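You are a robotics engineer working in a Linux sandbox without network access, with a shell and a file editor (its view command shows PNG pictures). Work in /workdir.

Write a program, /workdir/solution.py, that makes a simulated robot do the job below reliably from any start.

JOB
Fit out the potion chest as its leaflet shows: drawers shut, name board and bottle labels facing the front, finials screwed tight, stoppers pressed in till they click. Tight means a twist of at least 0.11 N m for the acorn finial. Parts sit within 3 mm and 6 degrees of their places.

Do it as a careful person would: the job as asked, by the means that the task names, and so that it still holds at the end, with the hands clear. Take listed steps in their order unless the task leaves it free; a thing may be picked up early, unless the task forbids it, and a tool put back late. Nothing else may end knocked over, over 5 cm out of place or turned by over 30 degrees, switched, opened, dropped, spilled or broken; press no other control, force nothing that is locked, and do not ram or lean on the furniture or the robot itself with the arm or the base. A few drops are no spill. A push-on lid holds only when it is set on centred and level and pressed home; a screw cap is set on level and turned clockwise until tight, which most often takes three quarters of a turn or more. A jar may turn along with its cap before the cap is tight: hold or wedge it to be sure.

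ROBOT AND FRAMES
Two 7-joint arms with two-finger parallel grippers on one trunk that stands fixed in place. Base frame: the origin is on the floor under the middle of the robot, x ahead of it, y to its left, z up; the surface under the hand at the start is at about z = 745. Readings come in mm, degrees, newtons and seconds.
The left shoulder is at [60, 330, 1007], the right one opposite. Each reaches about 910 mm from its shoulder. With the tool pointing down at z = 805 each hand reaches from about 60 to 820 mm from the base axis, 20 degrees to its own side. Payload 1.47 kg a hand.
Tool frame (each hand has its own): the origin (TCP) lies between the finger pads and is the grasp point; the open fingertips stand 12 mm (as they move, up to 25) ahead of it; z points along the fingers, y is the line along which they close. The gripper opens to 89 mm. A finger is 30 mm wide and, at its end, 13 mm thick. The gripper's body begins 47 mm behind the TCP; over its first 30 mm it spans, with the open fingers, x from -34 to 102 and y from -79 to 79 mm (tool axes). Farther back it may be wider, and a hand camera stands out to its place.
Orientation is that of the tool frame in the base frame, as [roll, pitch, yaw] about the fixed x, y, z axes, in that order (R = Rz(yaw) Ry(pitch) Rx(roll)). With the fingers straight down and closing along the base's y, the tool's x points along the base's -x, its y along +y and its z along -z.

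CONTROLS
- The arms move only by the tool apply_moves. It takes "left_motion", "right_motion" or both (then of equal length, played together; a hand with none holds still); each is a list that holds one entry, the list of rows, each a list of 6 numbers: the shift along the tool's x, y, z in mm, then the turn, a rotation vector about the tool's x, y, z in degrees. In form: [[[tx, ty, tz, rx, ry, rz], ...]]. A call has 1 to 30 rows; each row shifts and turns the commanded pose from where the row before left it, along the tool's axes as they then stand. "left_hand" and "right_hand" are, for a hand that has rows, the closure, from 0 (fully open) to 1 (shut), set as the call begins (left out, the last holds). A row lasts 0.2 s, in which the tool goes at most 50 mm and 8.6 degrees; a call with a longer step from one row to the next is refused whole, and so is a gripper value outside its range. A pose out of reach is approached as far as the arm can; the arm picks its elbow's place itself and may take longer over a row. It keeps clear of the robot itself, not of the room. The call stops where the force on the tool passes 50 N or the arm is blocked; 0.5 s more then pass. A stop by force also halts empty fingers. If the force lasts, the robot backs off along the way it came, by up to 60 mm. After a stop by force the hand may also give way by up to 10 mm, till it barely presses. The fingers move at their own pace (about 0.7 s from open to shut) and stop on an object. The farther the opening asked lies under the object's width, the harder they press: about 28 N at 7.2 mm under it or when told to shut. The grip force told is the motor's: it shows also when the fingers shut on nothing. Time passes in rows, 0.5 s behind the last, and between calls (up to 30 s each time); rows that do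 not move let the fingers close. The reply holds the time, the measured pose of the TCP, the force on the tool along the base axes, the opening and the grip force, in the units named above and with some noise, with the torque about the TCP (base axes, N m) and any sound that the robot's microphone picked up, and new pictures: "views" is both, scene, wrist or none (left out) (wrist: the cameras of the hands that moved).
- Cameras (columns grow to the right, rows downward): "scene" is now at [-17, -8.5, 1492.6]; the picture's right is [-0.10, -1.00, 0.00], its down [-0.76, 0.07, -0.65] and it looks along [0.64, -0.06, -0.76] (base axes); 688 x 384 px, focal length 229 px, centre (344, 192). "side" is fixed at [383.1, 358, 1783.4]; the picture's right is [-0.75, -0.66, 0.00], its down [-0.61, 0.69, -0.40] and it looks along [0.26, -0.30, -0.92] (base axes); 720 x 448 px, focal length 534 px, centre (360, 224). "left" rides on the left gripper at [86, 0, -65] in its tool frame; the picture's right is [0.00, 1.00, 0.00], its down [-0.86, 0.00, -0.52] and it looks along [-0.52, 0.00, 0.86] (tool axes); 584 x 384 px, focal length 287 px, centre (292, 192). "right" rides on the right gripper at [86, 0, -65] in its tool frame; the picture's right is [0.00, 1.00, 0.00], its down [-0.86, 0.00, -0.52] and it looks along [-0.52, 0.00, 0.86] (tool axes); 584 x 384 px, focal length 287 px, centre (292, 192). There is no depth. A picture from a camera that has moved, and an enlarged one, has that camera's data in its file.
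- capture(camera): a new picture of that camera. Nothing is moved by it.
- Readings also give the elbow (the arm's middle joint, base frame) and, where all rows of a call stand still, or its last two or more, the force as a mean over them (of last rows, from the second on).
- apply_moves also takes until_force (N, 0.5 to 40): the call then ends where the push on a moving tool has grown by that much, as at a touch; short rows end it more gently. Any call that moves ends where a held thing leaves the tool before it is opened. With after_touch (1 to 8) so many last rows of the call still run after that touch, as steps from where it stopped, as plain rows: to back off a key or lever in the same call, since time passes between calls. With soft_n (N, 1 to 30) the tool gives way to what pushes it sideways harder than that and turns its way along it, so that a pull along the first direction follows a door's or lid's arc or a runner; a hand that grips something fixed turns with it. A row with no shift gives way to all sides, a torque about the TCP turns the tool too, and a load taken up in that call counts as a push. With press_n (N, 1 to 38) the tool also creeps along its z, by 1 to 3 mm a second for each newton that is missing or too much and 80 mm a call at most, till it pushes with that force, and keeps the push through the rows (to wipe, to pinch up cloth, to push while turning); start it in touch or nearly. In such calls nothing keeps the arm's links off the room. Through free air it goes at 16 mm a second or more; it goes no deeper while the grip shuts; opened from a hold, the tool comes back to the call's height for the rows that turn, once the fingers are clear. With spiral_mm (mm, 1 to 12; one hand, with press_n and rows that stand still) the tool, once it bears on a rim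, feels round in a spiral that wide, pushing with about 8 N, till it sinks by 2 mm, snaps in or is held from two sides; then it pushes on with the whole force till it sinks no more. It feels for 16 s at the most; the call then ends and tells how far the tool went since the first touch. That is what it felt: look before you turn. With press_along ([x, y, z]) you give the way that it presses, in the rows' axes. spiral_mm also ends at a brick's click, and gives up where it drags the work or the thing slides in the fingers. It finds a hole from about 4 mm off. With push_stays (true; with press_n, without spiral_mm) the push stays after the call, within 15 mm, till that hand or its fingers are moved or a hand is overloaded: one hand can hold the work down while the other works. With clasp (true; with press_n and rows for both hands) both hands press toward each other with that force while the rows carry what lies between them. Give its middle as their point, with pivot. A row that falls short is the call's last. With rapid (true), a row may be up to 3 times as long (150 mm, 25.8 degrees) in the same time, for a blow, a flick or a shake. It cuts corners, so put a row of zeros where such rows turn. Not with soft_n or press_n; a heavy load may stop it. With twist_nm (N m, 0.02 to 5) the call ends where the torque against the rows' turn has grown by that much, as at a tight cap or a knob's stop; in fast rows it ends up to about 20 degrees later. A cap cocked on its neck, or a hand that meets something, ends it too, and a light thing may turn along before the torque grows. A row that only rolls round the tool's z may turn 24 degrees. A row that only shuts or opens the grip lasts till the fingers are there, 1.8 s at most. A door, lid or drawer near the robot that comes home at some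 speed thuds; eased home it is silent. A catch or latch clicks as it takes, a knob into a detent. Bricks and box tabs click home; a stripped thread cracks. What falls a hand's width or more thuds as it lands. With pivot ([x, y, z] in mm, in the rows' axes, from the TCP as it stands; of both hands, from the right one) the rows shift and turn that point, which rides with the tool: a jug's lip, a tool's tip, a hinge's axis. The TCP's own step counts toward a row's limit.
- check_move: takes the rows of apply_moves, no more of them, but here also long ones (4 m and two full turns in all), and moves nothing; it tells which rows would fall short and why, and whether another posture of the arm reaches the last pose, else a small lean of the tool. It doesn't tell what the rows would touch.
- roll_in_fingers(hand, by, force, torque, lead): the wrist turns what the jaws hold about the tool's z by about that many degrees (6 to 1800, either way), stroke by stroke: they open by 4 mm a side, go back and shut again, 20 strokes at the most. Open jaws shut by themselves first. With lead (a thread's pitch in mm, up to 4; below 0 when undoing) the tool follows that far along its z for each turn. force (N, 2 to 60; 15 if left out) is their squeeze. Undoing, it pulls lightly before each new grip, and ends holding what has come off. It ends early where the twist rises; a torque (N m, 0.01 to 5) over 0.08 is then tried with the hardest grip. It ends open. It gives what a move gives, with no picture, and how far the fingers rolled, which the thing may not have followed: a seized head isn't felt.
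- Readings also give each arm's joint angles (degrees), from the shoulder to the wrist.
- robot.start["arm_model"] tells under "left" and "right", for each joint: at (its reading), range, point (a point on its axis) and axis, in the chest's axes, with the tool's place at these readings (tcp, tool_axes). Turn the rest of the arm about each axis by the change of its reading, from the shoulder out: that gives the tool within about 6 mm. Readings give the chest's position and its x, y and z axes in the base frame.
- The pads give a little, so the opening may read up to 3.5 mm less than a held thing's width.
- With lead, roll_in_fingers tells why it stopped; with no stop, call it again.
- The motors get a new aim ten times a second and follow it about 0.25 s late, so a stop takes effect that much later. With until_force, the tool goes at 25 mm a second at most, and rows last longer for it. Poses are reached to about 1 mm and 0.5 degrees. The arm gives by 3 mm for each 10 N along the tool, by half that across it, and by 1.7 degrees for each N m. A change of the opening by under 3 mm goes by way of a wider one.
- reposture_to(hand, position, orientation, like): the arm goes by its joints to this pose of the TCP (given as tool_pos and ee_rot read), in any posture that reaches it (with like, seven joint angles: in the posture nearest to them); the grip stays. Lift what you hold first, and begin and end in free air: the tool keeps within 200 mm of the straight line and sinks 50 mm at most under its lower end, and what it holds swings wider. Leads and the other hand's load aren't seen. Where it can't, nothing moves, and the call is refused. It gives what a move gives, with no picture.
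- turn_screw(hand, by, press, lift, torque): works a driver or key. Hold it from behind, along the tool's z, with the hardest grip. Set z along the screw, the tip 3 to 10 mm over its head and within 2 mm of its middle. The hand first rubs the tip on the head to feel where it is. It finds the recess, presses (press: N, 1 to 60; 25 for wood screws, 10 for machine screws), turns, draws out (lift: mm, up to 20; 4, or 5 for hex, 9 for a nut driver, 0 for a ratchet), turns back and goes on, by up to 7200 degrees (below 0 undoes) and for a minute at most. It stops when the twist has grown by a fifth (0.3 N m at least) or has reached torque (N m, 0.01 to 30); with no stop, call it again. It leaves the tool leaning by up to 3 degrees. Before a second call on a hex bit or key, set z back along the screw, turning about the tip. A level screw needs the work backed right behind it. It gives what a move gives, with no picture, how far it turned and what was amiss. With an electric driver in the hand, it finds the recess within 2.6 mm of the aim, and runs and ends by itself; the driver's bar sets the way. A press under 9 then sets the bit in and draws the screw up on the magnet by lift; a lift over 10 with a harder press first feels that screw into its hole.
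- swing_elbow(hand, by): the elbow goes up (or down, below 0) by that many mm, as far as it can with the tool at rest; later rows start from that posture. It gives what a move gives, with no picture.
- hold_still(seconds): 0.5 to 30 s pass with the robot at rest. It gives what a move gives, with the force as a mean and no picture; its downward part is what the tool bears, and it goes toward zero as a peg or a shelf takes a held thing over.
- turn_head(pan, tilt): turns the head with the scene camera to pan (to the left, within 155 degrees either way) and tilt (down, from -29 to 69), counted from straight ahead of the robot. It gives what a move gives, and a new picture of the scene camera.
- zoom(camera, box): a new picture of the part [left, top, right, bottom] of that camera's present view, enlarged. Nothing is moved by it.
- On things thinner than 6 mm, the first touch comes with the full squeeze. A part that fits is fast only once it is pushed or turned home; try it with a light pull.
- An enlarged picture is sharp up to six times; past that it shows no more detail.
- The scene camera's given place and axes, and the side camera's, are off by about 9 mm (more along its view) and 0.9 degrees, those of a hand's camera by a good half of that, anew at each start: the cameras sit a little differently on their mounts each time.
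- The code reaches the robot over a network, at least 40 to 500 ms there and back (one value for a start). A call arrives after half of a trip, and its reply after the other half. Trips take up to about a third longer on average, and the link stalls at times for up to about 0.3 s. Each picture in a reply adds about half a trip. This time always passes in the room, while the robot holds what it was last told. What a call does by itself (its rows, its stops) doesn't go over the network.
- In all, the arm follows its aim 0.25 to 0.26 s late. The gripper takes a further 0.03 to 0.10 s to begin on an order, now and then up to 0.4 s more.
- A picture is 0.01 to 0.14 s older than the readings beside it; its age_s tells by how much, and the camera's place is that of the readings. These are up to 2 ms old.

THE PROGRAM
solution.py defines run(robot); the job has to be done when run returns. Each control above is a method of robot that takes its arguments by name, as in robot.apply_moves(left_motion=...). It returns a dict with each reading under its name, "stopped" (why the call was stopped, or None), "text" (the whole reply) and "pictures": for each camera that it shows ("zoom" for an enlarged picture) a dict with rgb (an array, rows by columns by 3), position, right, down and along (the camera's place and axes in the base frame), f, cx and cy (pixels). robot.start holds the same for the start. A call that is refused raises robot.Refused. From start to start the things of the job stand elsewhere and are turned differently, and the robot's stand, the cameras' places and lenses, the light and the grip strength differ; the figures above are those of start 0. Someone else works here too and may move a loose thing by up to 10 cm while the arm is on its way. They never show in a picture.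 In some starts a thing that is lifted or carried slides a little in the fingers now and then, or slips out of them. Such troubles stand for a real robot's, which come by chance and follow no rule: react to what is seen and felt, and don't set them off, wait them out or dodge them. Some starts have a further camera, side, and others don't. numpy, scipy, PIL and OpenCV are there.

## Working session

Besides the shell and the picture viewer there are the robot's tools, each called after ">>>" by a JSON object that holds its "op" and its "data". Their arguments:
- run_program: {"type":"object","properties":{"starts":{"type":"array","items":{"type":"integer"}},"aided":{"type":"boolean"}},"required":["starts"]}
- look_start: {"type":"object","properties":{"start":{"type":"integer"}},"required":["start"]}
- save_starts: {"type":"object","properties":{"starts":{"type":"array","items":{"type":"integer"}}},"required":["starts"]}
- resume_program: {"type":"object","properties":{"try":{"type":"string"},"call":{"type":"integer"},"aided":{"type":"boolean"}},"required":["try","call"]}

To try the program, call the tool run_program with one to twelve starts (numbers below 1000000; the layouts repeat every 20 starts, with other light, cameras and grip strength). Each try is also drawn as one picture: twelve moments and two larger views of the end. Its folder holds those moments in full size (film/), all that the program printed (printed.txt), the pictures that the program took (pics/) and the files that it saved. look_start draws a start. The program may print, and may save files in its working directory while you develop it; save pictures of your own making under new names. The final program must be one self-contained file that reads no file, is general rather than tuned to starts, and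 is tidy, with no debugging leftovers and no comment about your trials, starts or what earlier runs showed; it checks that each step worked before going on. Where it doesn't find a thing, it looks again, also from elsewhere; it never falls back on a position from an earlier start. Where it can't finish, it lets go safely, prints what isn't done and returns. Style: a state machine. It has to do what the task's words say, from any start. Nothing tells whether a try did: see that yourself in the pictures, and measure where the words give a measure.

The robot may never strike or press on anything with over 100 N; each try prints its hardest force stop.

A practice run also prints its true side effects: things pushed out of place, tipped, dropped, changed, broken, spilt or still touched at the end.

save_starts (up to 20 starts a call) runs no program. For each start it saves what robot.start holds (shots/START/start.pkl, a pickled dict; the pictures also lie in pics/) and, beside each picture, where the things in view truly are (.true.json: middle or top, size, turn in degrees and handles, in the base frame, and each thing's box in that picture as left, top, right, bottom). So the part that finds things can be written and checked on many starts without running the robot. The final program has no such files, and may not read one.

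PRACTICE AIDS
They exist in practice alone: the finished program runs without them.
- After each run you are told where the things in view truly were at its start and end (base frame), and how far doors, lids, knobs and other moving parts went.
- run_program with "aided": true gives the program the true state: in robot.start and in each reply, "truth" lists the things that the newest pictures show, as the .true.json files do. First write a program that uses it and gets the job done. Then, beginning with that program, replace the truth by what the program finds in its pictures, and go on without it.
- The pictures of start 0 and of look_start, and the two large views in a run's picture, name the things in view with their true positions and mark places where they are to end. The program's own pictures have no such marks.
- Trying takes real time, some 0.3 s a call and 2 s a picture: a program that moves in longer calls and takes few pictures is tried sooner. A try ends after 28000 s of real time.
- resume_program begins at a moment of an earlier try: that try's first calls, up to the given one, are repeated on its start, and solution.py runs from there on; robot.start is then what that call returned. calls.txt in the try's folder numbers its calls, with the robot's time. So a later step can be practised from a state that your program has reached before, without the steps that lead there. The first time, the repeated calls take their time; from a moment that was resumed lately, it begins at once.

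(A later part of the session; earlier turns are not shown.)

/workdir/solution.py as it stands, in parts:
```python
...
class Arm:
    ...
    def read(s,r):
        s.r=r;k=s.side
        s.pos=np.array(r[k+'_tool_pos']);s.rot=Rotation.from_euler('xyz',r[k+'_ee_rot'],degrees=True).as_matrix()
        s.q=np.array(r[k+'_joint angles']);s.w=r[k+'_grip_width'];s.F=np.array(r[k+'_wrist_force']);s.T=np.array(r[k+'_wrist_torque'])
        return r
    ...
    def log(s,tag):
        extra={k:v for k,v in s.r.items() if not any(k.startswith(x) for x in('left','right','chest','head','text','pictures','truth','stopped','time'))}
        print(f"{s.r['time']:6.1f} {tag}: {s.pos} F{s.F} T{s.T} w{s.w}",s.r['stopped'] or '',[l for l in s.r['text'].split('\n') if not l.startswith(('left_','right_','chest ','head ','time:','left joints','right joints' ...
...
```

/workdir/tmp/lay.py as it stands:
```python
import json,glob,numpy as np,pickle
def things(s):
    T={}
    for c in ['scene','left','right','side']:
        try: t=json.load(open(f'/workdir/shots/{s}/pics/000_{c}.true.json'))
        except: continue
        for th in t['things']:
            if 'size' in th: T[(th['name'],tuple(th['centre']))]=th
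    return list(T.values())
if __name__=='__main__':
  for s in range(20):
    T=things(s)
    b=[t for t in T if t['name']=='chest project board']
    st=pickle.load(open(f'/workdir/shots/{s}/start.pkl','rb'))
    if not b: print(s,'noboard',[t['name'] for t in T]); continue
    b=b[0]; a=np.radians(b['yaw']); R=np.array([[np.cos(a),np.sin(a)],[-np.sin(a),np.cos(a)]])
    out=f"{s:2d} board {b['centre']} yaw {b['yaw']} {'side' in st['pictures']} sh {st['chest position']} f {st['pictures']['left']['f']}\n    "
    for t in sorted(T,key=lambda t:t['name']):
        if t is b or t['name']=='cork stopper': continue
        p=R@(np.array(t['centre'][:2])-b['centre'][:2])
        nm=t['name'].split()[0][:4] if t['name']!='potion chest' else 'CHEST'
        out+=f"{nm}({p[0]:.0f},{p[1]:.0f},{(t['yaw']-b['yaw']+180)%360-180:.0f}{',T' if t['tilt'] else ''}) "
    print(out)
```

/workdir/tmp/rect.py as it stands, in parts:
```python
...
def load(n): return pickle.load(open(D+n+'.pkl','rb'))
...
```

```bash
cd /workdir
cat > src/a_head.py <<'E'
"""Fits out the potion chest as its leaflet shows.

The order is the leaflet's: drawers, name board, finials, bottles, stoppers.
Things are found by fitting models of them to the hand cameras' pictures, and
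a state machine (class Job) takes each part from where it lies to its place.

Lengths are in mm, angles in degrees, forces in N.  A pose is a 4 x 4 matrix.
The chest's axes are x to the right, y to the back and z up, seen from its
front; every part has the same axes when it sits in its place.
"""
from dataclasses import dataclass, field
from functools import lru_cache
from itertools import product

import cv2
import numpy as np
from scipy.spatial import ConvexHull, cKDTree
from scipy.spatial.transform import Rotation


# ------------------------------------------------------------------ geometry

def pose(place=(0, 0, 0), turn=(0, 0, 0)):
    """The pose with this origin and this rotation vector."""
    matrix = np.eye(4)
    matrix[:3, :3] = cv2.Rodrigues(np.radians(np.array(turn, float)))[0]
    matrix[:3, 3] = place
    return matrix


def upright(place, yaw=0.0):
    return pose(place, (0, 0, yaw))


def inverse(matrix):
    return np.linalg.inv(matrix)


def apply(matrix, points):
    return np.asarray(points, float) @ matrix[:3, :3].T + matrix[:3, 3]


def rotation_of(matrix):
    return Rotation.from_matrix(matrix[:3, :3]).as_rotvec(degrees=True)


def yaw_of(matrix):
    return np.degrees(np.arctan2(matrix[1, 0], matrix[0, 0]))


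def tilt_of(matrix):
    """The angle between a pose's z and its parent's."""
    return np.degrees(np.arccos(np.clip(matrix[2, 2], -1, 1)))


def wrap(angle):
    return (angle + 180) % 360 - 180


def length(vector):
    return float(np.linalg.norm(vector))


def unit(vectors):
    return vectors / np.maximum(np.linalg.norm(vectors, axis=-1, keepdims=True), 1e-9)


def nudged(matrix, shift, turn=(0, 0, 0)):
    """The pose shifted, and turned about its own origin, in its parent's axes."""
    result = pose(turn=turn) @ matrix
    result[:3, 3] = matrix[:3, 3] + shift
    return result


def raised(matrix, height):
    return nudged(matrix, (0, 0, height))


def between(first, last, step, turn):
    """Poses from after the first to the last, at most a step and a turn apart."""
    shift = last[:3, 3] - first[:3, 3]
    angle = rotation_of(last @ inverse(first))
    count = max(1, int(np.ceil(max(length(shift) / step, length(angle) / turn))))
    return [nudged(first, shift * i / count, angle * i / count) for i in range(1, count + 1)]


def box(x0, x1, y0, y1, z0, z1):
    return np.array(list(product((x0, x1), (y0, y1), (z0, z1))), float)


def oval(half_x, half_y, corners=32):
    angles = np.arange(corners) * 2 * np.pi / corners
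    return np.c_[half_x * np.cos(angles), half_y * np.sin(angles)]


def rounded_square(half, radius):
    arc = radius * oval(1, 1, 12)[:4] + half - radius
    return np.vstack([arc * signs for signs in product((1, -1), repeat=2)])


def loft(outline, *levels):
    """An outline repeated at each (scale, height)."""
    return np.vstack([np.c_[outline * scale, np.full(len(outline), z)] for scale, z in levels])


def lathe(*levels):
    """A round body through each (radius, height)."""
    return loft(oval(1, 1), *levels)


class Shape:
    """A thing's model: convex pieces, each given as (colour, corner points)."""

    def __init__(self, pieces, spacing=1.5):
        self.colours = [COLOUR_INDEX[colour] for colour, _ in pieces]
        self.corners = np.vstack([points for _, points in pieces])
        self.low, self.high = self.corners.min(0), self.corners.max(0)
        self.middle = (self.low + self.high) / 2
        self.radius = np.linalg.norm(self.corners - self.middle, axis=1).max()
        self.hulls = [ConvexHull(points) for _, points in pieces]
        self.planes = [np.unique(np.round(hull.equations, 5), axis=0) for hull in self.hulls]
        self.balls = [(hull.points.mean(0), np.linalg.norm(hull.points - hull.points.mean(0), axis=1).max())
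                      for hull in self.hulls]
        self.spacing = spacing

    @property
    @lru_cache(maxsize=None)
    def edges(self):
        """Rows of a point on an edge, the edge's direction and the normals of its two faces."""
        rows = []
        for hull in self.hulls:
            normals = hull.equations[:, :3]
            for face, neighbours in enumerate(hull.neighbors):
                for opposite, other in enumerate(neighbours):
                    if other > face and normals[face] @ normals[other] < 0.9999:
                        start, end = hull.points[np.delete(hull.simplices[face], opposite)]
                        count = round(length(end - start) / self.spacing)
                        rows += [(start + (end - start) * (i + 0.5) / count, unit(end - start),
                                  normals[face], normals[other]) for i in range(count)]
        return np.array(rows)

    @property
    @lru_cache(maxsize=None)
    def cloud(self):
        """Points all over the surface, for checking clearances."""
        points, gap = [], 2 * self.spacing
        for hull in self.hulls:
            for triangle in hull.points[hull.simplices]:
                count = int(np.linalg.norm(triangle - np.roll(triangle, 1, 0), axis=1).max() / gap) + 1
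                i, j = np.triu_indices(count + 1)
                points.append(np.c_[i, j - i, count - j] / count @ triangle)
        points = np.vstack(points)
        return points[np.unique(np.floor(points / gap), axis=0, return_index=True)[1]]

    def cast(self, where, origin, rays):
        """For unit rays from an origin: the distance, colour and normal of what each hits first."""
        origin, rays = apply(inverse(where), origin), rays @ where[:3, :3]
        depth, colour, normal = np.full(len(rays), np.inf), np.full(len(rays), -1), np.zeros((len(rays), 3))
        for planes, (centre, radius), paint in zip(self.planes, self.balls, self.colours):
            towards = centre - origin
            near = np.flatnonzero(towards @ towards - (rays @ towards) ** 2 < radius ** 2)
            slope = rays[near] @ planes[:, :3].T + 1e-12
            crossing = -(planes[:, :3] @ origin + planes[:, 3]) / slope
            entries = np.where(slope < 0, crossing, -np.inf)
            entry = entries.max(1, initial=0.0)
            hit = (entry < np.where(slope > 0, crossing, np.inf).min(1)) & (entry < depth[near])
            depth[near[hit]], colour[near[hit]] = entry[hit], paint
            normal[near[hit]] = planes[entries[hit].argmax(1), :3]
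        return depth, colour, normal
E
cat > src/b_colours.py <<'E'


# ------------------------------------------------------------------- colours

# Hue, saturation and log brightness of each material, each with its spread,
# in a picture that is balanced so that the project board shows as BOARD_RGB.
BOARD_RGB = np.array([190.0, 158.0, 104.0])
COLOURS = {
    "board": (38, 3, 0.45, 0.05, 0.0, 0.2),
    "grey": (220, 180, 0.05, 0.06, -0.1, 0.3),
    "black": (40, 180, 0.1, 0.15, -1.6, 0.35),
    "wood": (29, 4, 0.55, 0.08, -0.45, 0.25),
    "green": (95, 12, 0.33, 0.08, -0.9, 0.45),
    "cream": (44, 6, 0.22, 0.06, -0.1, 0.3),
    "pink": (345, 7, 0.42, 0.08, -0.15, 0.35),
    "blue": (218, 7, 0.58, 0.1, -0.45, 0.4),
    "gold": (41, 4, 0.82, 0.1, -0.2, 0.4),
    "purple": (272, 12, 0.55, 0.12, -0.6, 0.35),
    "teal": (177, 12, 0.58, 0.14, -0.55, 0.35),
    "orange": (24, 4, 0.78, 0.08, -0.25, 0.35),
    "red": (354, 7, 0.7, 0.08, -0.4, 0.35),
    "cork": (17, 6, 0.52, 0.1, -0.95, 0.35),
}
COLOUR_INDEX = {name: index for index, name in enumerate(COLOURS)}
COLOUR_STEP = 4


def hue_saturation_brightness(rgb):
    hsv = cv2.cvtColor(np.float32(rgb).reshape(1, -1, 3), cv2.COLOR_RGB2HSV)[0]
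    return hsv[:, 0], hsv[:, 1], np.log((hsv[:, 2] + 1) / BOARD_RGB[0])


@lru_cache(maxsize=None)
def colour_table():
    """For each cell of the RGB cube, the probability of each material."""
    cells = (np.indices((256 // COLOUR_STEP,) * 3).reshape(3, -1).T + 0.5) * COLOUR_STEP
    hue, saturation, brightness = hue_saturation_brightness(cells)
    grain = 2.5 / cells.max(1)
    columns = []
    for mean_h, spread_h, mean_s, spread_s, mean_b, spread_b in COLOURS.values():
        spread_h = np.minimum(np.hypot(spread_h, 50 * grain / (saturation + 0.02)), 130)
        spread_s = np.hypot(spread_s, grain)
        distance = ((wrap(hue - mean_h) / spread_h) ** 2 + ((saturation - mean_s) / spread_s) ** 2
                    + ((brightness - mean_b) / spread_b) ** 2)
        columns.append((1 + distance / 8) ** -5.5 / (spread_h * spread_s * spread_b))
    table = np.array(columns, np.float32).T
    return table / (table.sum(1, keepdims=True) + 1e-4)
E
cat > src/c_models.py <<'E'


# ------------------------------------------------------------------- the kit

BOARD_HALF = np.array([310.0, 170.0])
BOARD_THICKNESS = 9.0
BAY_FLOOR, BAY_FRONT, BAY_PITCH = 16.4, -45.0, 66.25
CHEST_TOP, SOCKET_FLOOR, SOCKET_Y = 76.9, 64.0, -13.15
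POST_X, POST_Y, POST_TOP, SLOT_FLOOR = 95.5, 39.0, 189.5, 148.4
STUD_X, STUD_TOP = 97.5, 201.0
DRAWER_HALF = np.array([27.85, 42.8])
KNOB_LENGTH, KNOB_HEIGHT = 15.3, 12.5
BOTTLE_HEIGHT, PLUG_LENGTH = 70.0, 10.0

# For each bottle: its outline, its label's half width and its socket's x.
BOTTLES = {
    "purple": (rounded_square(13.43, 2.6), 9.7, -75.0),
    "teal": (oval(15.46, 15.46, 48), 9.7, -25.0),
    "orange": (oval(17.13, 17.13, 6), 7.3, 25.0),
    "red": (oval(17.9, 12.2, 48), 9.7, 75.0),
}


def chest_shape():
    ceiling = 55.2
    pieces = [("green", box(-108, 108, -47.1, 50.9, 64.1, CHEST_TOP)),
              ("wood", box(-106, 106, BAY_FRONT, 49.4, ceiling, 64.1)),
              ("green", box(-106, 106, 43, 49.4, BAY_FLOOR, ceiling)),
              ("green", box(-106, 106, BAY_FRONT, 49.4, 9, BAY_FLOOR)),
              ("green", np.vstack([box(-110, 110, -49, 50.9, 0, 6.5), box(-107.5, 107.5, -46.5, 49.9, 0, 9.5)]))]
    for side in (-1, 1):
        pieces += [("green", points * (side, 1, 1)) for points in (
            box(28.65, 37.6, BAY_FRONT, 43, BAY_FLOOR, ceiling), box(94.9, 106, BAY_FRONT, 43, BAY_FLOOR, ceiling),
            box(85, 106, 30, 47.9, CHEST_TOP, SLOT_FLOOR), box(90, 106, 30, 47.9, SLOT_FLOOR, POST_TOP),
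            box(85, 90, 30, 36, SLOT_FLOOR, POST_TOP), box(85, 90, 41.9, 47.9, SLOT_FLOOR, POST_TOP))]
        pieces.append(("gold", lathe((2.9, POST_TOP), (2.9, STUD_TOP - 1), (2, STUD_TOP)) + (side * STUD_X, POST_Y, 0)))
    for outline, _, x in BOTTLES.values():
        mouth = outline + 0.95 * unit(outline)
        pieces.append(("wood", loft(mouth, (1, CHEST_TOP - 0.1), (1, CHEST_TOP + 0.02)) + (x, SOCKET_Y, 0)))
    return Shape(pieces, spacing=3.0)


def drawer_shape(colour):
    x, y = DRAWER_HALF
    pieces = [(colour, box(-x, x, -y, 5.6 - y, 0, 38)),
              (colour, np.vstack([box(-x, x, y - 7, y - 4, 0, 38), box(1.5 - x, x - 1.5, y - 7, y, 1.5, 36.5)])),
              (colour, box(-x, 3.8 - x, 5.6 - y, y - 7, 0, 38)), (colour, box(x - 3.8, x, 5.6 - y, y - 7, 0, 38)),
              (colour, box(3.8 - x, x - 3.8, 5.6 - y, y - 7, 0, 1)),
              ("wood", box(3.8 - x, x - 3.8, 5.6 - y, y - 7, 1, 3.5))]
    on_front = pose((0, -y, KNOB_HEIGHT), (90, 0, 0))
    pieces += [("gold", apply(on_front, lathe((3.3, 0), (3.3, 10)))),
               ("gold", apply(on_front, lathe((7.2, 10), (7.2, 14), (5.1, KNOB_LENGTH))))]
    return Shape(pieces, spacing=2.0)


def name_board_shape():
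    arch = loft(oval(69.7, 17.8, 40)[:21] + (0, 40), (1, -2.4), (1, 2.4))[:, [0, 2, 1]]
    return Shape([("black", box(-89, 89, -2.4, 2.4, 0, 40)), ("black", arch),
                  ("cream", box(-70.1, 70.1, -2.5, -2.3, 6, 37.5))], spacing=2.0)


def bottle_shape(colour):
    outline, half, _ = BOTTLES[colour]
    front = outline[outline[:, 1] < -0.5 * outline[:, 1].max()]
    front = front[np.argsort(front[:, 0])]
    across = np.linspace(-half, half, 7)
    label = np.c_[across, np.interp(across, *front.T)]
    label = np.vstack([label - (0, 0.15), label[[0, -1]] + (0, 0.3)])
    return Shape([(colour, loft(outline, (1, 0), (1, 47.1), (0.8, 50))), (colour, lathe((11.25, 50), (8.1, 57.7))),
                  (colour, lathe((8.1, 57.7), (9.8, BOTTLE_HEIGHT))), ("cream", loft(label, (1, 21.4), (1, 42.6))),
                  ("black", lathe((6.9, BOTTLE_HEIGHT - 0.1), (6.9, BOTTLE_HEIGHT + 0.02)))])


def finial_shape():
    return Shape([("gold", lathe((10.5, 0), (12.3, 2), (13, 5), (13, 13.5))),
                  ("gold", lathe((12.3, 13.5), (12, 18.5), (10.4, 24), (7, 29), (1.5, 33)))])


def stopper_shape():
    return Shape([("cork", lathe((10.5, PLUG_LENGTH), (10.5, 23), (8, 26.5))),
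                  ("wood", lathe((5.5, 0), (6.5, 1.5), (6.5, PLUG_LENGTH)))])


def fixture_shapes():
    """What is fixed to the project board, in the board's axes: the stoppers' rack and the name board's stand."""
    rack = Shape([("wood", box(35, 265, -146, -114, 0, 12))], spacing=3.0)
    stand = Shape([("wood", box(-210, -90, 119, 132.2, 0, 12)), ("wood", box(-210, -90, 137.8, 151, 0, 12))], spacing=3.0)
    return rack, stand


def fingertip_reach(opening):
    """How far the fingertips stand ahead of the TCP; the finger links swing on an arc."""
    return np.sqrt(55 ** 2 - (opening / 2 - 9) ** 2) - 30.04


def gripper_boxes(opening):
    """The gripper as boxes (x0, x1, y0, y1, z0, z1) in the tool's axes, the fingers first."""
    inner, tip = opening / 2, fingertip_reach(opening)
    one_side = [(-15, 15, inner, inner + 13, tip - 32, tip), (-18, 18, inner, inner + 22, tip - 50, tip - 32),
                (-20, 20, inner, inner + 35, tip - 70, tip - 50)]
    boxes = [(x0, x1, *sorted((side * y0, side * y1)), z0, z1)
             for x0, x1, y0, y1, z0, z1 in one_side for side in (1, -1)]
    return np.array(boxes + [(-34, 34, -50, 50, -77, -47), (-42, 42, -58, 58, -150, -77), (-50, 50, -50, 50, -300, -150),
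                             (60, 106, -22, 22, -100, -45), (34, 106, -15, 15, -165, -100)], float)


@lru_cache(maxsize=None)
def finger_shape(opening):
    """The fingers as the hand's own camera sees them."""
    grown = gripper_boxes(opening)[:6] + (-1, 1, -0.3, 0.3, -1, 1)
    return Shape([("black", box(*limits)) for limits in grown])
E
cat > src/d_vision.py <<'E'


# -------------------------------------------------------------------- vision

@dataclass(eq=False)
class Eye:
    """What is learnt about a camera: how it sits off its nominal mount, its lens and its colour balance."""
    mount: np.ndarray = field(default_factory=pose)
    lens: float = 1.0
    gain: np.ndarray = None


@dataclass(eq=False)
class Body:
    """A modelled thing and where it is believed to be."""
    shape: Shape
    where: np.ndarray = None

    @property
    def middle(self):
        return apply(self.where, self.shape.middle)


class View:
    """One picture, with the bodies (the hand's fingers) that hide part of it."""

    def __init__(self, picture, eye, blinds=()):
        self.eye, self.blinds = eye, list(blinds)
        self.nominal = pose(picture["position"])
        axes = np.array([picture["right"], picture["down"], picture["along"]]).T
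        self.nominal[:3, :3] = Rotation.from_matrix(axes).as_matrix()
        self.focal, self.centre = picture["f"], np.array([picture["cx"], picture["cy"]])
        self.size = np.array(picture["rgb"].shape[1::-1])
        self.raw = cv2.GaussianBlur(np.float32(picture["rgb"]), (0, 0), 0.7)
        if eye.gain is None:
            eye.gain = self.balance()
        self.image = self.raw * np.float32(eye.gain)
        levels = 256 // COLOUR_STEP
        cells = self.image * np.minimum(1, 255 / (self.image.max(2, keepdims=True) + 1e-3)) // COLOUR_STEP
        self.cells = np.int32(cells) @ np.int32([levels ** 2, levels, 1])

    def balance(self):
        """The gains that give the project board, the largest bright tan area, its nominal colour."""
        pixels = self.raw[::2, ::2].reshape(-1, 3)
        hue, saturation, brightness = hue_saturation_brightness(pixels)
        tan = (hue > 22) & (hue < 62) & (saturation > 0.28) & (saturation < 0.68)
        if tan.sum() < 200:
            return np.ones(3)
        logs = np.log(pixels[tan] + 1)
        mode = np.median(logs[brightness[tan] > np.percentile(brightness[tan], 70)], axis=0)
        for _ in range(5):
            gaps = logs - mode
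            near = (np.ptp(gaps, axis=1) < 0.1) & (np.abs(gaps.mean(1)) < 0.2)
            mode = logs[near].mean(0) if near.any() else mode
        return BOARD_RGB / np.exp(mode)

    @property
    def camera(self):
        return self.nominal @ self.eye.mount

    def project(self, points):
        local = apply(inverse(self.camera), points)
        return self.centre + self.focal * self.eye.lens * local[..., :2] / np.maximum(local[..., 2:], 1)

    def rays(self, pixels):
        flat = (pixels - self.centre) / (self.focal * self.eye.lens)
        return unit(np.concatenate([flat, np.ones_like(flat[..., :1])], -1)) @ self.camera[:3, :3].T

    def on_level(self, pixels, height):
        """Where the pixels' rays meet the level plane at this height."""
        origin, rays = self.camera[:3, 3], self.rays(pixels)
        return origin + rays * (height - origin[2]) / np.minimum(rays[..., 2:], -1e-3)

    def scale(self, point):
        """Pixels for each mm at a point."""
        return self.focal / max(apply(inverse(self.camera), point)[2], 30)

    def shows(self, pixels, margin=2):
        return ((pixels > margin) & (pixels < self.size - margin)).all(-1)

    def cells_at(self, pixels):
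        spots = np.clip(pixels, 0, self.size - 1).astype(int)
        return self.cells[spots[..., 1], spots[..., 0]]

    def hidden_behind(self, rays, others):
        """How far each ray gets before it meets a finger or one of the other bodies."""
        depth, origin = np.full(len(rays), np.inf), self.camera[:3, 3]
        for body in self.blinds + list(others):
            towards = body.middle - origin
            if (towards @ towards - (rays @ towards) ** 2 < body.shape.radius ** 2).any():
                depth = np.minimum(depth, body.shape.cast(body.where, origin, rays)[0])
        return depth


GROUND = [COLOUR_INDEX[name] for name in ("board", "grey")]


def compare(shape, poses, view, others=(), reach=0.0):
    """Slides the shape's image at each pose over the picture, by up to reach.

    Gives for each pose: how well its colours agree (-1 to 1), the share of it
    that is in sight, and the pose shifted, level, to where they agree best.
    """
    middle = np.mean([apply(where, shape.middle) for where in poses], axis=0)
    cell = shape.radius / 20
    inner, slide = 27, int(reach / cell)
    step, centre = cell * view.scale(middle), view.project(middle)
    count = np.arange(-inner - slide, inner + slide + 1)
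    grid = centre + step * np.stack(np.meshgrid(count, count), -1)
    origin, rays = view.camera[:3, 3], view.rays(grid)
    blocked = view.hidden_behind(rays.reshape(-1, 3), others).reshape(len(count), -1)
    in_sight = np.float32(view.shows(grid, 0) & (blocked > length(middle - origin)))
    chances = colour_table()[view.cells_at(grid)]
    own = sorted(set(shape.colours))
    against = 0.3 + 0.7 * chances[..., sorted(set(own + GROUND))].sum(-1)
    evidence = {colour: (2 * chances[..., colour] - against) * in_sight for colour in own}
    spill = -chances[..., shape.colours[0]] * in_sight
    core = rays[slide:len(count) - slide, slide:len(count) - slide].reshape(-1, 3)
    results = []
    for where in poses:
        drawn = shape.cast(where, origin, core)[1].reshape(2 * inner + 1, -1)
        mask = np.float32(drawn >= 0)
        layers = [(evidence[colour], np.float32(drawn == colour)) for colour in own]
        layers.append((spill, cv2.dilate(mask, np.ones((7, 7))) - mask))
        total = sum(cv2.matchTemplate(layer, stencil, cv2.TM_CCORR) for layer, stencil in layers)
        row, column = np.unravel_index(total.argmax(), total.shape)
        seen = (in_sight[row:row + len(mask), column:column + len(mask)] * mask).sum()
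        shift = view.on_level(centre + step * np.array([column - slide, row - slide]), middle[2]) - middle
        results.append((total[row, column] / max(seen, 0.3 * mask.sum(), 1), seen / max(mask.sum(), 1),
                        nudged(where, shift)))
    return results


def match_edges(body, view, others, reach):
    """Seeks each of the body's visible edge points in the picture, up to reach pixels across the edge.

    Gives the points (in the body's axes), the directions of search, the pixels found and their weights.
    """
    origin = view.camera[:3, 3]
    points, along, first, second = body.shape.edges.transpose(1, 0, 2)
    towards = unit(apply(inverse(body.where), origin) - points)
    facing = np.array([(first * towards).sum(1), (second * towards).sum(1)])
    sharp = (first * second).sum(1) < 0.9
    keep = (facing.prod(0) < 0) | (sharp & (facing.max(0) > 0.05))
    keep &= view.shows(view.project(apply(body.where, points)), 4)
    points, along = points[keep], along[keep]
    world = apply(body.where, points)
    pixels = view.project(world)
    tangent = unit(view.project(apply(body.where, points + 0.05 * along)) - pixels)
    across = tangent @ [[0, 1], [-1, 0]]

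    # An edge shows where the model differs on its two sides and nothing stands in front.
    distance = np.linalg.norm(world - origin, axis=1)
    sides = [body.shape.cast(body.where, origin, view.rays(pixels + side * 0.6 * across)) for side in (-1, 1)]
    (depth_a, colour_a, normal_a), (depth_b, colour_b, normal_b) = sides
    slack = 1.0 + 4 / view.scale(body.middle)
    nearest, farthest = np.minimum(depth_a, depth_b), np.maximum(depth_a, depth_b)
    keep = (nearest > distance - slack) & (nearest < distance + 4 * slack)
    keep &= (colour_a != colour_b) | ((normal_a * normal_b).sum(1) < 0.9) | (farthest > nearest + 2 * slack)
    keep &= view.hidden_behind(view.rays(pixels), others) > distance - 0.5
    points, pixels, tangent, across = points[keep], pixels[keep], tangent[keep], across[keep]
    colour_a, colour_b = colour_a[keep, None], colour_b[keep, None]
    if not len(points):
        return points, across, pixels, np.zeros(0)

    offsets = np.arange(-np.ceil(reach) - 3, np.ceil(reach) + 3.1, 0.5)
    line = pixels[:, None] + offsets[None, :, None] * across[:, None]
    profile = np.mean([cv2.remap(view.image, np.float32(line + shift * tangent[:, None] - 0.5), None, cv2.INTER_LINEAR,
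                                 borderMode=cv2.BORDER_REPLICATE) for shift in (-1.2, 0, 1.2)], axis=0)
    contrast = np.linalg.norm(profile[:, 2:] - profile[:, :-2], axis=2)[:, 4:-4]
    cells = view.cells_at(line)

    def belongs(colour, other):
        chance = colour_table()[cells, np.where(colour < 0, other, colour)]
        return np.where(colour < 0, 1 - chance, chance)

    before, after = belongs(colour_a, colour_b), belongs(colour_b, colour_a)
    agreement = (before[:, :-12] + before[:, 3:-9]) * (after[:, 12:] + after[:, 9:-3]) / 4
    offsets, left, peak, right = offsets[6:-6], contrast[:, :-2], contrast[:, 1:-1], contrast[:, 2:]
    strength = np.sqrt(np.minimum(peak / 25, 1)) * (peak >= left) & 1 if False else np.sqrt(np.minimum(peak / 25, 1))
    merit = strength * (peak >= left) * (peak >= right) * (peak > 2) * (0.2 + agreement)
    best = np.arange(len(points)), (merit * np.exp(-(offsets / reach) ** 2)).argmax(1)
    found = offsets[best[1]] + 0.25 * (left - right)[best] / np.minimum((left - 2 * peak + right)[best], -1e-6)
    return points, across, pixels + np.clip(found, -reach, reach)[:, None] * across, merit[best]


RESTING = (20, 20, 0.3, 0.05, 0.05, 20)
LOOSE = (20, 20, 20, 20, 20, 20)


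def refine(bodies, views, others=(), slack=RESTING, axes=np.eye(4), reach=4.0, eye=None):
    """Moves the bodies, and with eye also that camera's calibration, till their edges lie on the pictures'.

    slack tells how far each may shift along and turn about the given axes, and reach how far
    off (mm) they may be.  Gives for each body the share of its edge points that were found in place.
    """
    frame = axes[:3, :3]
    spread = np.r_[np.tile(slack, len(bodies)), (5, 5, 5, 1, 1, 1, 0.3) if eye else np.full(7, 1e-6)]
    moved = np.zeros(len(spread))
    for share in (1, 0.6, 0.35, 0.2, 0, 0):
        rows, gaps, weights, widths, owners = [], [], [], [], []
        for (index, body), view in product(enumerate(bodies), views):
            search = np.clip(share * reach * view.scale(body.middle), 2, 30)
            rest = [other for other in (*bodies, *others) if other is not body]
            points, across, found, weight = match_edges(body, view, rest, search)
            world = apply(body.where, points)
            local = apply(inverse(view.camera), world)
            flat = (across * local[:, :2]).sum(1) / local[:, 2]
            slope = view.focal * np.c_[across, -flat] / local[:, 2:]
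            push = slope @ view.camera[:3, :3].T
            row = np.zeros((len(points), len(spread)))
            row[:, 6 * index:6 * index + 6] = np.c_[push @ frame, np.radians(np.cross(world - body.middle, push) @ frame)]
            row[:, -7:] = np.c_[-slope, -np.radians(np.cross(local, slope)), view.focal * flat / 100]
            rows.append(row)
            gaps.append(((view.project(world) - found) * across).sum(1))
            weights.append(weight)
            widths.append(np.full(len(points), search / 4))
            owners.append(np.full(len(points), index))
        rows, gaps, weights, widths, owners = map(np.concatenate, (rows, gaps, weights, widths, owners))
        step = np.zeros(len(spread))
        for loosen in (4, 2, 1.5, 1, 1, 1):
            trust = 0.3 * weights / (1 + ((gaps + rows @ step) / (loosen * widths)) ** 2)
            step = -np.linalg.solve(rows.T @ (rows * trust[:, None]) + np.diag(spread ** -2.0),
                                    rows.T @ (trust * gaps) + moved / spread ** 2)
        moved += step
        for body, change in zip(bodies, step[:-7].reshape(-1, 2, 3) @ frame.T):
            middle = body.middle
            body.where = pose(middle + change[0], change[1]) @ pose(-middle) @ body.where
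        if eye:
            eye.mount = eye.mount @ pose(step[-7:-4], step[-4:-1])
            eye.lens *= 1 + step[-1] / 100
    in_place = (np.abs(gaps + rows @ step) < 0.9) & (weights > 0.05)
    return [in_place[owners == index].sum() / max((owners == index).sum(), 20) for index in range(len(bodies))]


def patches(shape, view, height):
    """The middles, on the given level, of the areas in the picture that have the shape's main colour."""
    mask = np.uint8(colour_table()[view.cells, shape.colours[0]] > 0.5)
    mask = cv2.morphologyEx(cv2.morphologyEx(mask, cv2.MORPH_OPEN, np.ones((2, 2))), cv2.MORPH_CLOSE, np.ones((5, 5)))
    _, _, stats, middles = cv2.connectedComponentsWithStats(mask)
    found = []
    for area, pixel in zip(stats[1:, cv2.CC_STAT_AREA], middles[1:]):
        point = view.on_level(pixel, height)
        size = area / (shape.radius * view.scale(point)) ** 2
        if 0.1 < size < 10:
            found.append((size, point))
    return [point for _, point in sorted(found, key=lambda entry: -entry[0])]
E
sed -i 's/    strength = np.sqrt(np.minimum(peak \/ 25, 1)) \* (peak >= left) & 1 if False else np.sqrt(np.minimum(peak \/ 25, 1))/    strength = np.sqrt(np.minimum(peak \/ 25, 1))/' src/d_vision.py
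cat > tmp/lib.py <<'E'
import glob,pickle,json,sys,os,time
for _f in sorted(glob.glob('/workdir/src/[a-y]_*.py')): exec(compile(open(_f).read(),_f,'exec'),globals())
np.set_printoptions(precision=2,suppress=True,linewidth=200)
sys.path.insert(0,'/workdir/tmp')
CAM=np.eye(4);CAM[:3,:3]=np.array([[0,1,0],[-.8555,0,-.5177],[-.5177,0,.8555]]).T;CAM[:3,3]=(86,0,-65)
SH={'potion chest':chest_shape(),'potions name board':name_board_shape(),'acorn finial':finial_shape(),'cork stopper':stopper_shape()}
for c in('pink','cream','blue'): SH[c+' chest drawer']=drawer_shape(c)
for c in BOTTLES: SH[c+' potion bottle']=bottle_shape(c)
def mkview(p,eye,w=89):
    v=View(p,eye);v.tool=v.nominal@inverse(CAM);v.blinds=[Body(finger_shape(round(w)),v.tool)];return v
def truebodies(T):
    out=[]
    for t in T:
        if t['name'] in SH and not t.get('tilt'):
            s=SH[t['name']];W=upright((0,0,0),t['yaw']);W[:3,3]=np.array(t['centre'])-apply(W,s.middle)
            if abs(W[2,3]-754.3)<1.5: W[2,3]=754.3
            b=Body(s,W);b.name=t['name'];out.append(b)
    return out
def overlay(v,bodies,others=(),k=2):
    im=cv2.resize(np.uint8(np.clip(v.image,0,255)),None,fx=k,fy=k,interpolation=cv2.INTER_CUBIC)
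    for b in bodies:
        P,n,f,w=match_edges(b,v,[o for o in (*bodies,*others) if o is not b],2)
        U=v.project(apply(b.where,P))
        for u,e,ww in zip(U,np.abs(((U-f)*n).sum(1)),w):
            cv2.circle(im,(int(u[0]*k),int(u[1]*k)),1 if k>1 else 0,(0,255,0) if e<.9 and ww>.05 else (255,0,0),-1)
    return im
def show(ims,cols=2,name='m.png'):
    ims=list(ims)+[ims[0]*0]*(-len(ims)%cols)
    cv2.imwrite('/workdir/tmp/'+name,np.vstack([np.hstack(ims[i:i+cols]) for i in range(0,len(ims),cols)])[...,::-1])
PAL=np.array([(200,170,110),(150,150,160),(0,0,0),(130,85,40),(40,130,40),(255,255,210),(255,150,190),(40,90,255),(255,220,0),(150,0,220),(0,220,220),(255,120,0),(220,0,0),(90,30,30)])
def classes(v):
    P=colour_table()[v.cells];return np.uint8(P@PAL[:P.shape[-1]]+(1-P.sum(-1,keepdims=True))*np.array([255,255,255]))
E
cat > tmp/t1.py <<'E'
from lib import *
from lay import things
out=[];ims=[]
for s in range(40):
    st=pickle.load(open(f'/workdir/shots/{s}/start.pkl','rb'))
    for c in('left','right'):
        eye=Eye();v=mkview(st['pictures'][c],eye);B=truebodies(things(s))
        t=time.time()
        q=refine(B,[v],slack=(.3,.3,.1,.01,.01,.3),reach=14,eye=eye);q=refine(B,[v],slack=(.3,.3,.1,.01,.01,.3),reach=4,eye=eye)
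        print(s,c,eye.gain,eye.mount[:3,3],rotation_of(eye.mount),round(eye.lens,4),np.round(np.median(q),2),round(time.time()-t,1))
        out.append((s,c,eye.mount,eye.lens,eye.gain))
        if s in(2,13,25) and c=='left': ims+=[overlay(v,B,k=1),classes(v)]
pickle.dump(out,open('/workdir/tmp/eyes.pkl','wb'));show(ims)
E
cd tmp; python3 t1.py | awk 'NR%3==1'
```

```text
0 left [1.13 1.06 0.93] [ -3.37   6.73 -12.05] [ 0.72 -0.38 -0.08] 0.9983 0.77 2.9
1 right [1.22 1.21 1.18] [ 5.79 -0.39 -8.8 ] [0.18 0.29 0.34] 0.9994 0.0 1.2
3 left [1.09 1.11 1.06] [-5.78  0.28 -5.25] [ 0.55  0.21 -0.06] 0.9987 0.77 1.5
4 right [1.08 1.03 0.91] [1.06 0.82 2.09] [ 0.37 -0.57  0.34] 0.9971 0.82 1.8
6 left [1.04 0.99 0.89] [3.91 4.04 3.51] [-0.   -0.05 -0.28] 0.9995 0.78 1.5
7 right [1.06 1.05 1.  ] [-0.87  0.6  -2.13] [ 0.33 -0.09 -0.16] 0.9999 0.88 1.9
9 left [1.08 1.1  1.03] [-5.59  1.95  0.87] [-0.07  0.06  0.38] 0.9996 0.87 1.6
10 right [1.27 1.26 1.11] [-1.44  5.98  8.03] [-0.15  0.25  0.29] 1.0005 0.85 2.1
12 left [1.2  1.04 0.94] [3.78 5.91 7.45] [-0.32  0.58  0.09] 1.0018 0.81 1.7
13 right [1.35 1.32 1.31] [-1.42 -0.26 10.94] [ 0.08  0.28 -0.  ] 0.9987 0.8 1.9
15 left [1.18 1.16 1.12] [ 1.85  1.95 -6.97] [ 0.22  0.12 -0.28] 0.9997 0.82 1.6
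16 right [1.04 1.02 0.97] [  6.23   3.63 -11.9 ] [ 0.4  -0.02  0.05] 0.9975 0.86 1.7
18 left [1.2  1.22 1.2 ] [ 1.09  6.02 -0.97] [0.22 0.26 0.15] 0.9999 0.83 1.8
19 right [1.27 1.2  1.11] [-9.02  3.5  -2.31] [0.41 0.16 0.37] 0.9967 0.83 2.1
21 left [1.32 1.4  1.39] [  5.08   8.16 -18.71] [-0.02  0.44  0.04] 0.9981 0.75 1.1
22 right [1.2  1.15 1.06] [-2.87 -1.22 -2.71] [0.56 0.08 0.12] 0.9977 0.83 1.7
24 left [1.21 1.22 1.2 ] [-3.2  -3.75  6.78] [-0.13  0.1   0.52] 1.0002 0.84 1.3
25 right [0.82 0.81 0.77] [ 2.17  5.33 -9.11] [ 0.17 -0.26 -0.45] 0.9969 0.82 1.6
27 left [1.18 1.16 1.13] [-4.43  4.35  1.72] [0.25 0.02 0.56] 1.0017 0.81 1.5
28 right [1.09 1.08 0.99] [-2.07  4.92 -4.29] [-0.43 -0.04 -0.28] 0.9978 0.69 1.0
30 left [1.12 1.11 0.98] [-6.15  2.67 -5.83] [-0.07 -0.43 -0.24] 0.9991 0.69 1.4
31 right [1.28 1.26 1.2 ] [-5.71  0.68  6.7 ] [ 0.32 -0.2  -0.59] 0.9997 0.81 1.4
33 left [1.12 1.09 1.01] [ 1.83  1.27 -7.07] [ 0.63  0.19 -0.08] 0.9992 0.78 1.4
34 right [1.29 1.29 1.24] [-2.48  6.67 -2.44] [0.07 0.34 0.38] 0.9986 0.86 1.4
36 left [1.42 1.43 1.38] [-2.92  2.32  1.44] [ 0.01 -0.03  0.04] 0.9994 0.87 1.4
37 right [1.04 1.05 1.03] [ 2.3  -0.24  1.75] [ 0.01 -0.71 -0.07] 0.999 0.68 1.5
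39 left [1.26 1.19 1.16] [ 1.17  4.78 -5.31] [ 1.03 -0.1   0.08] 0.9994 0.86 1.9
```

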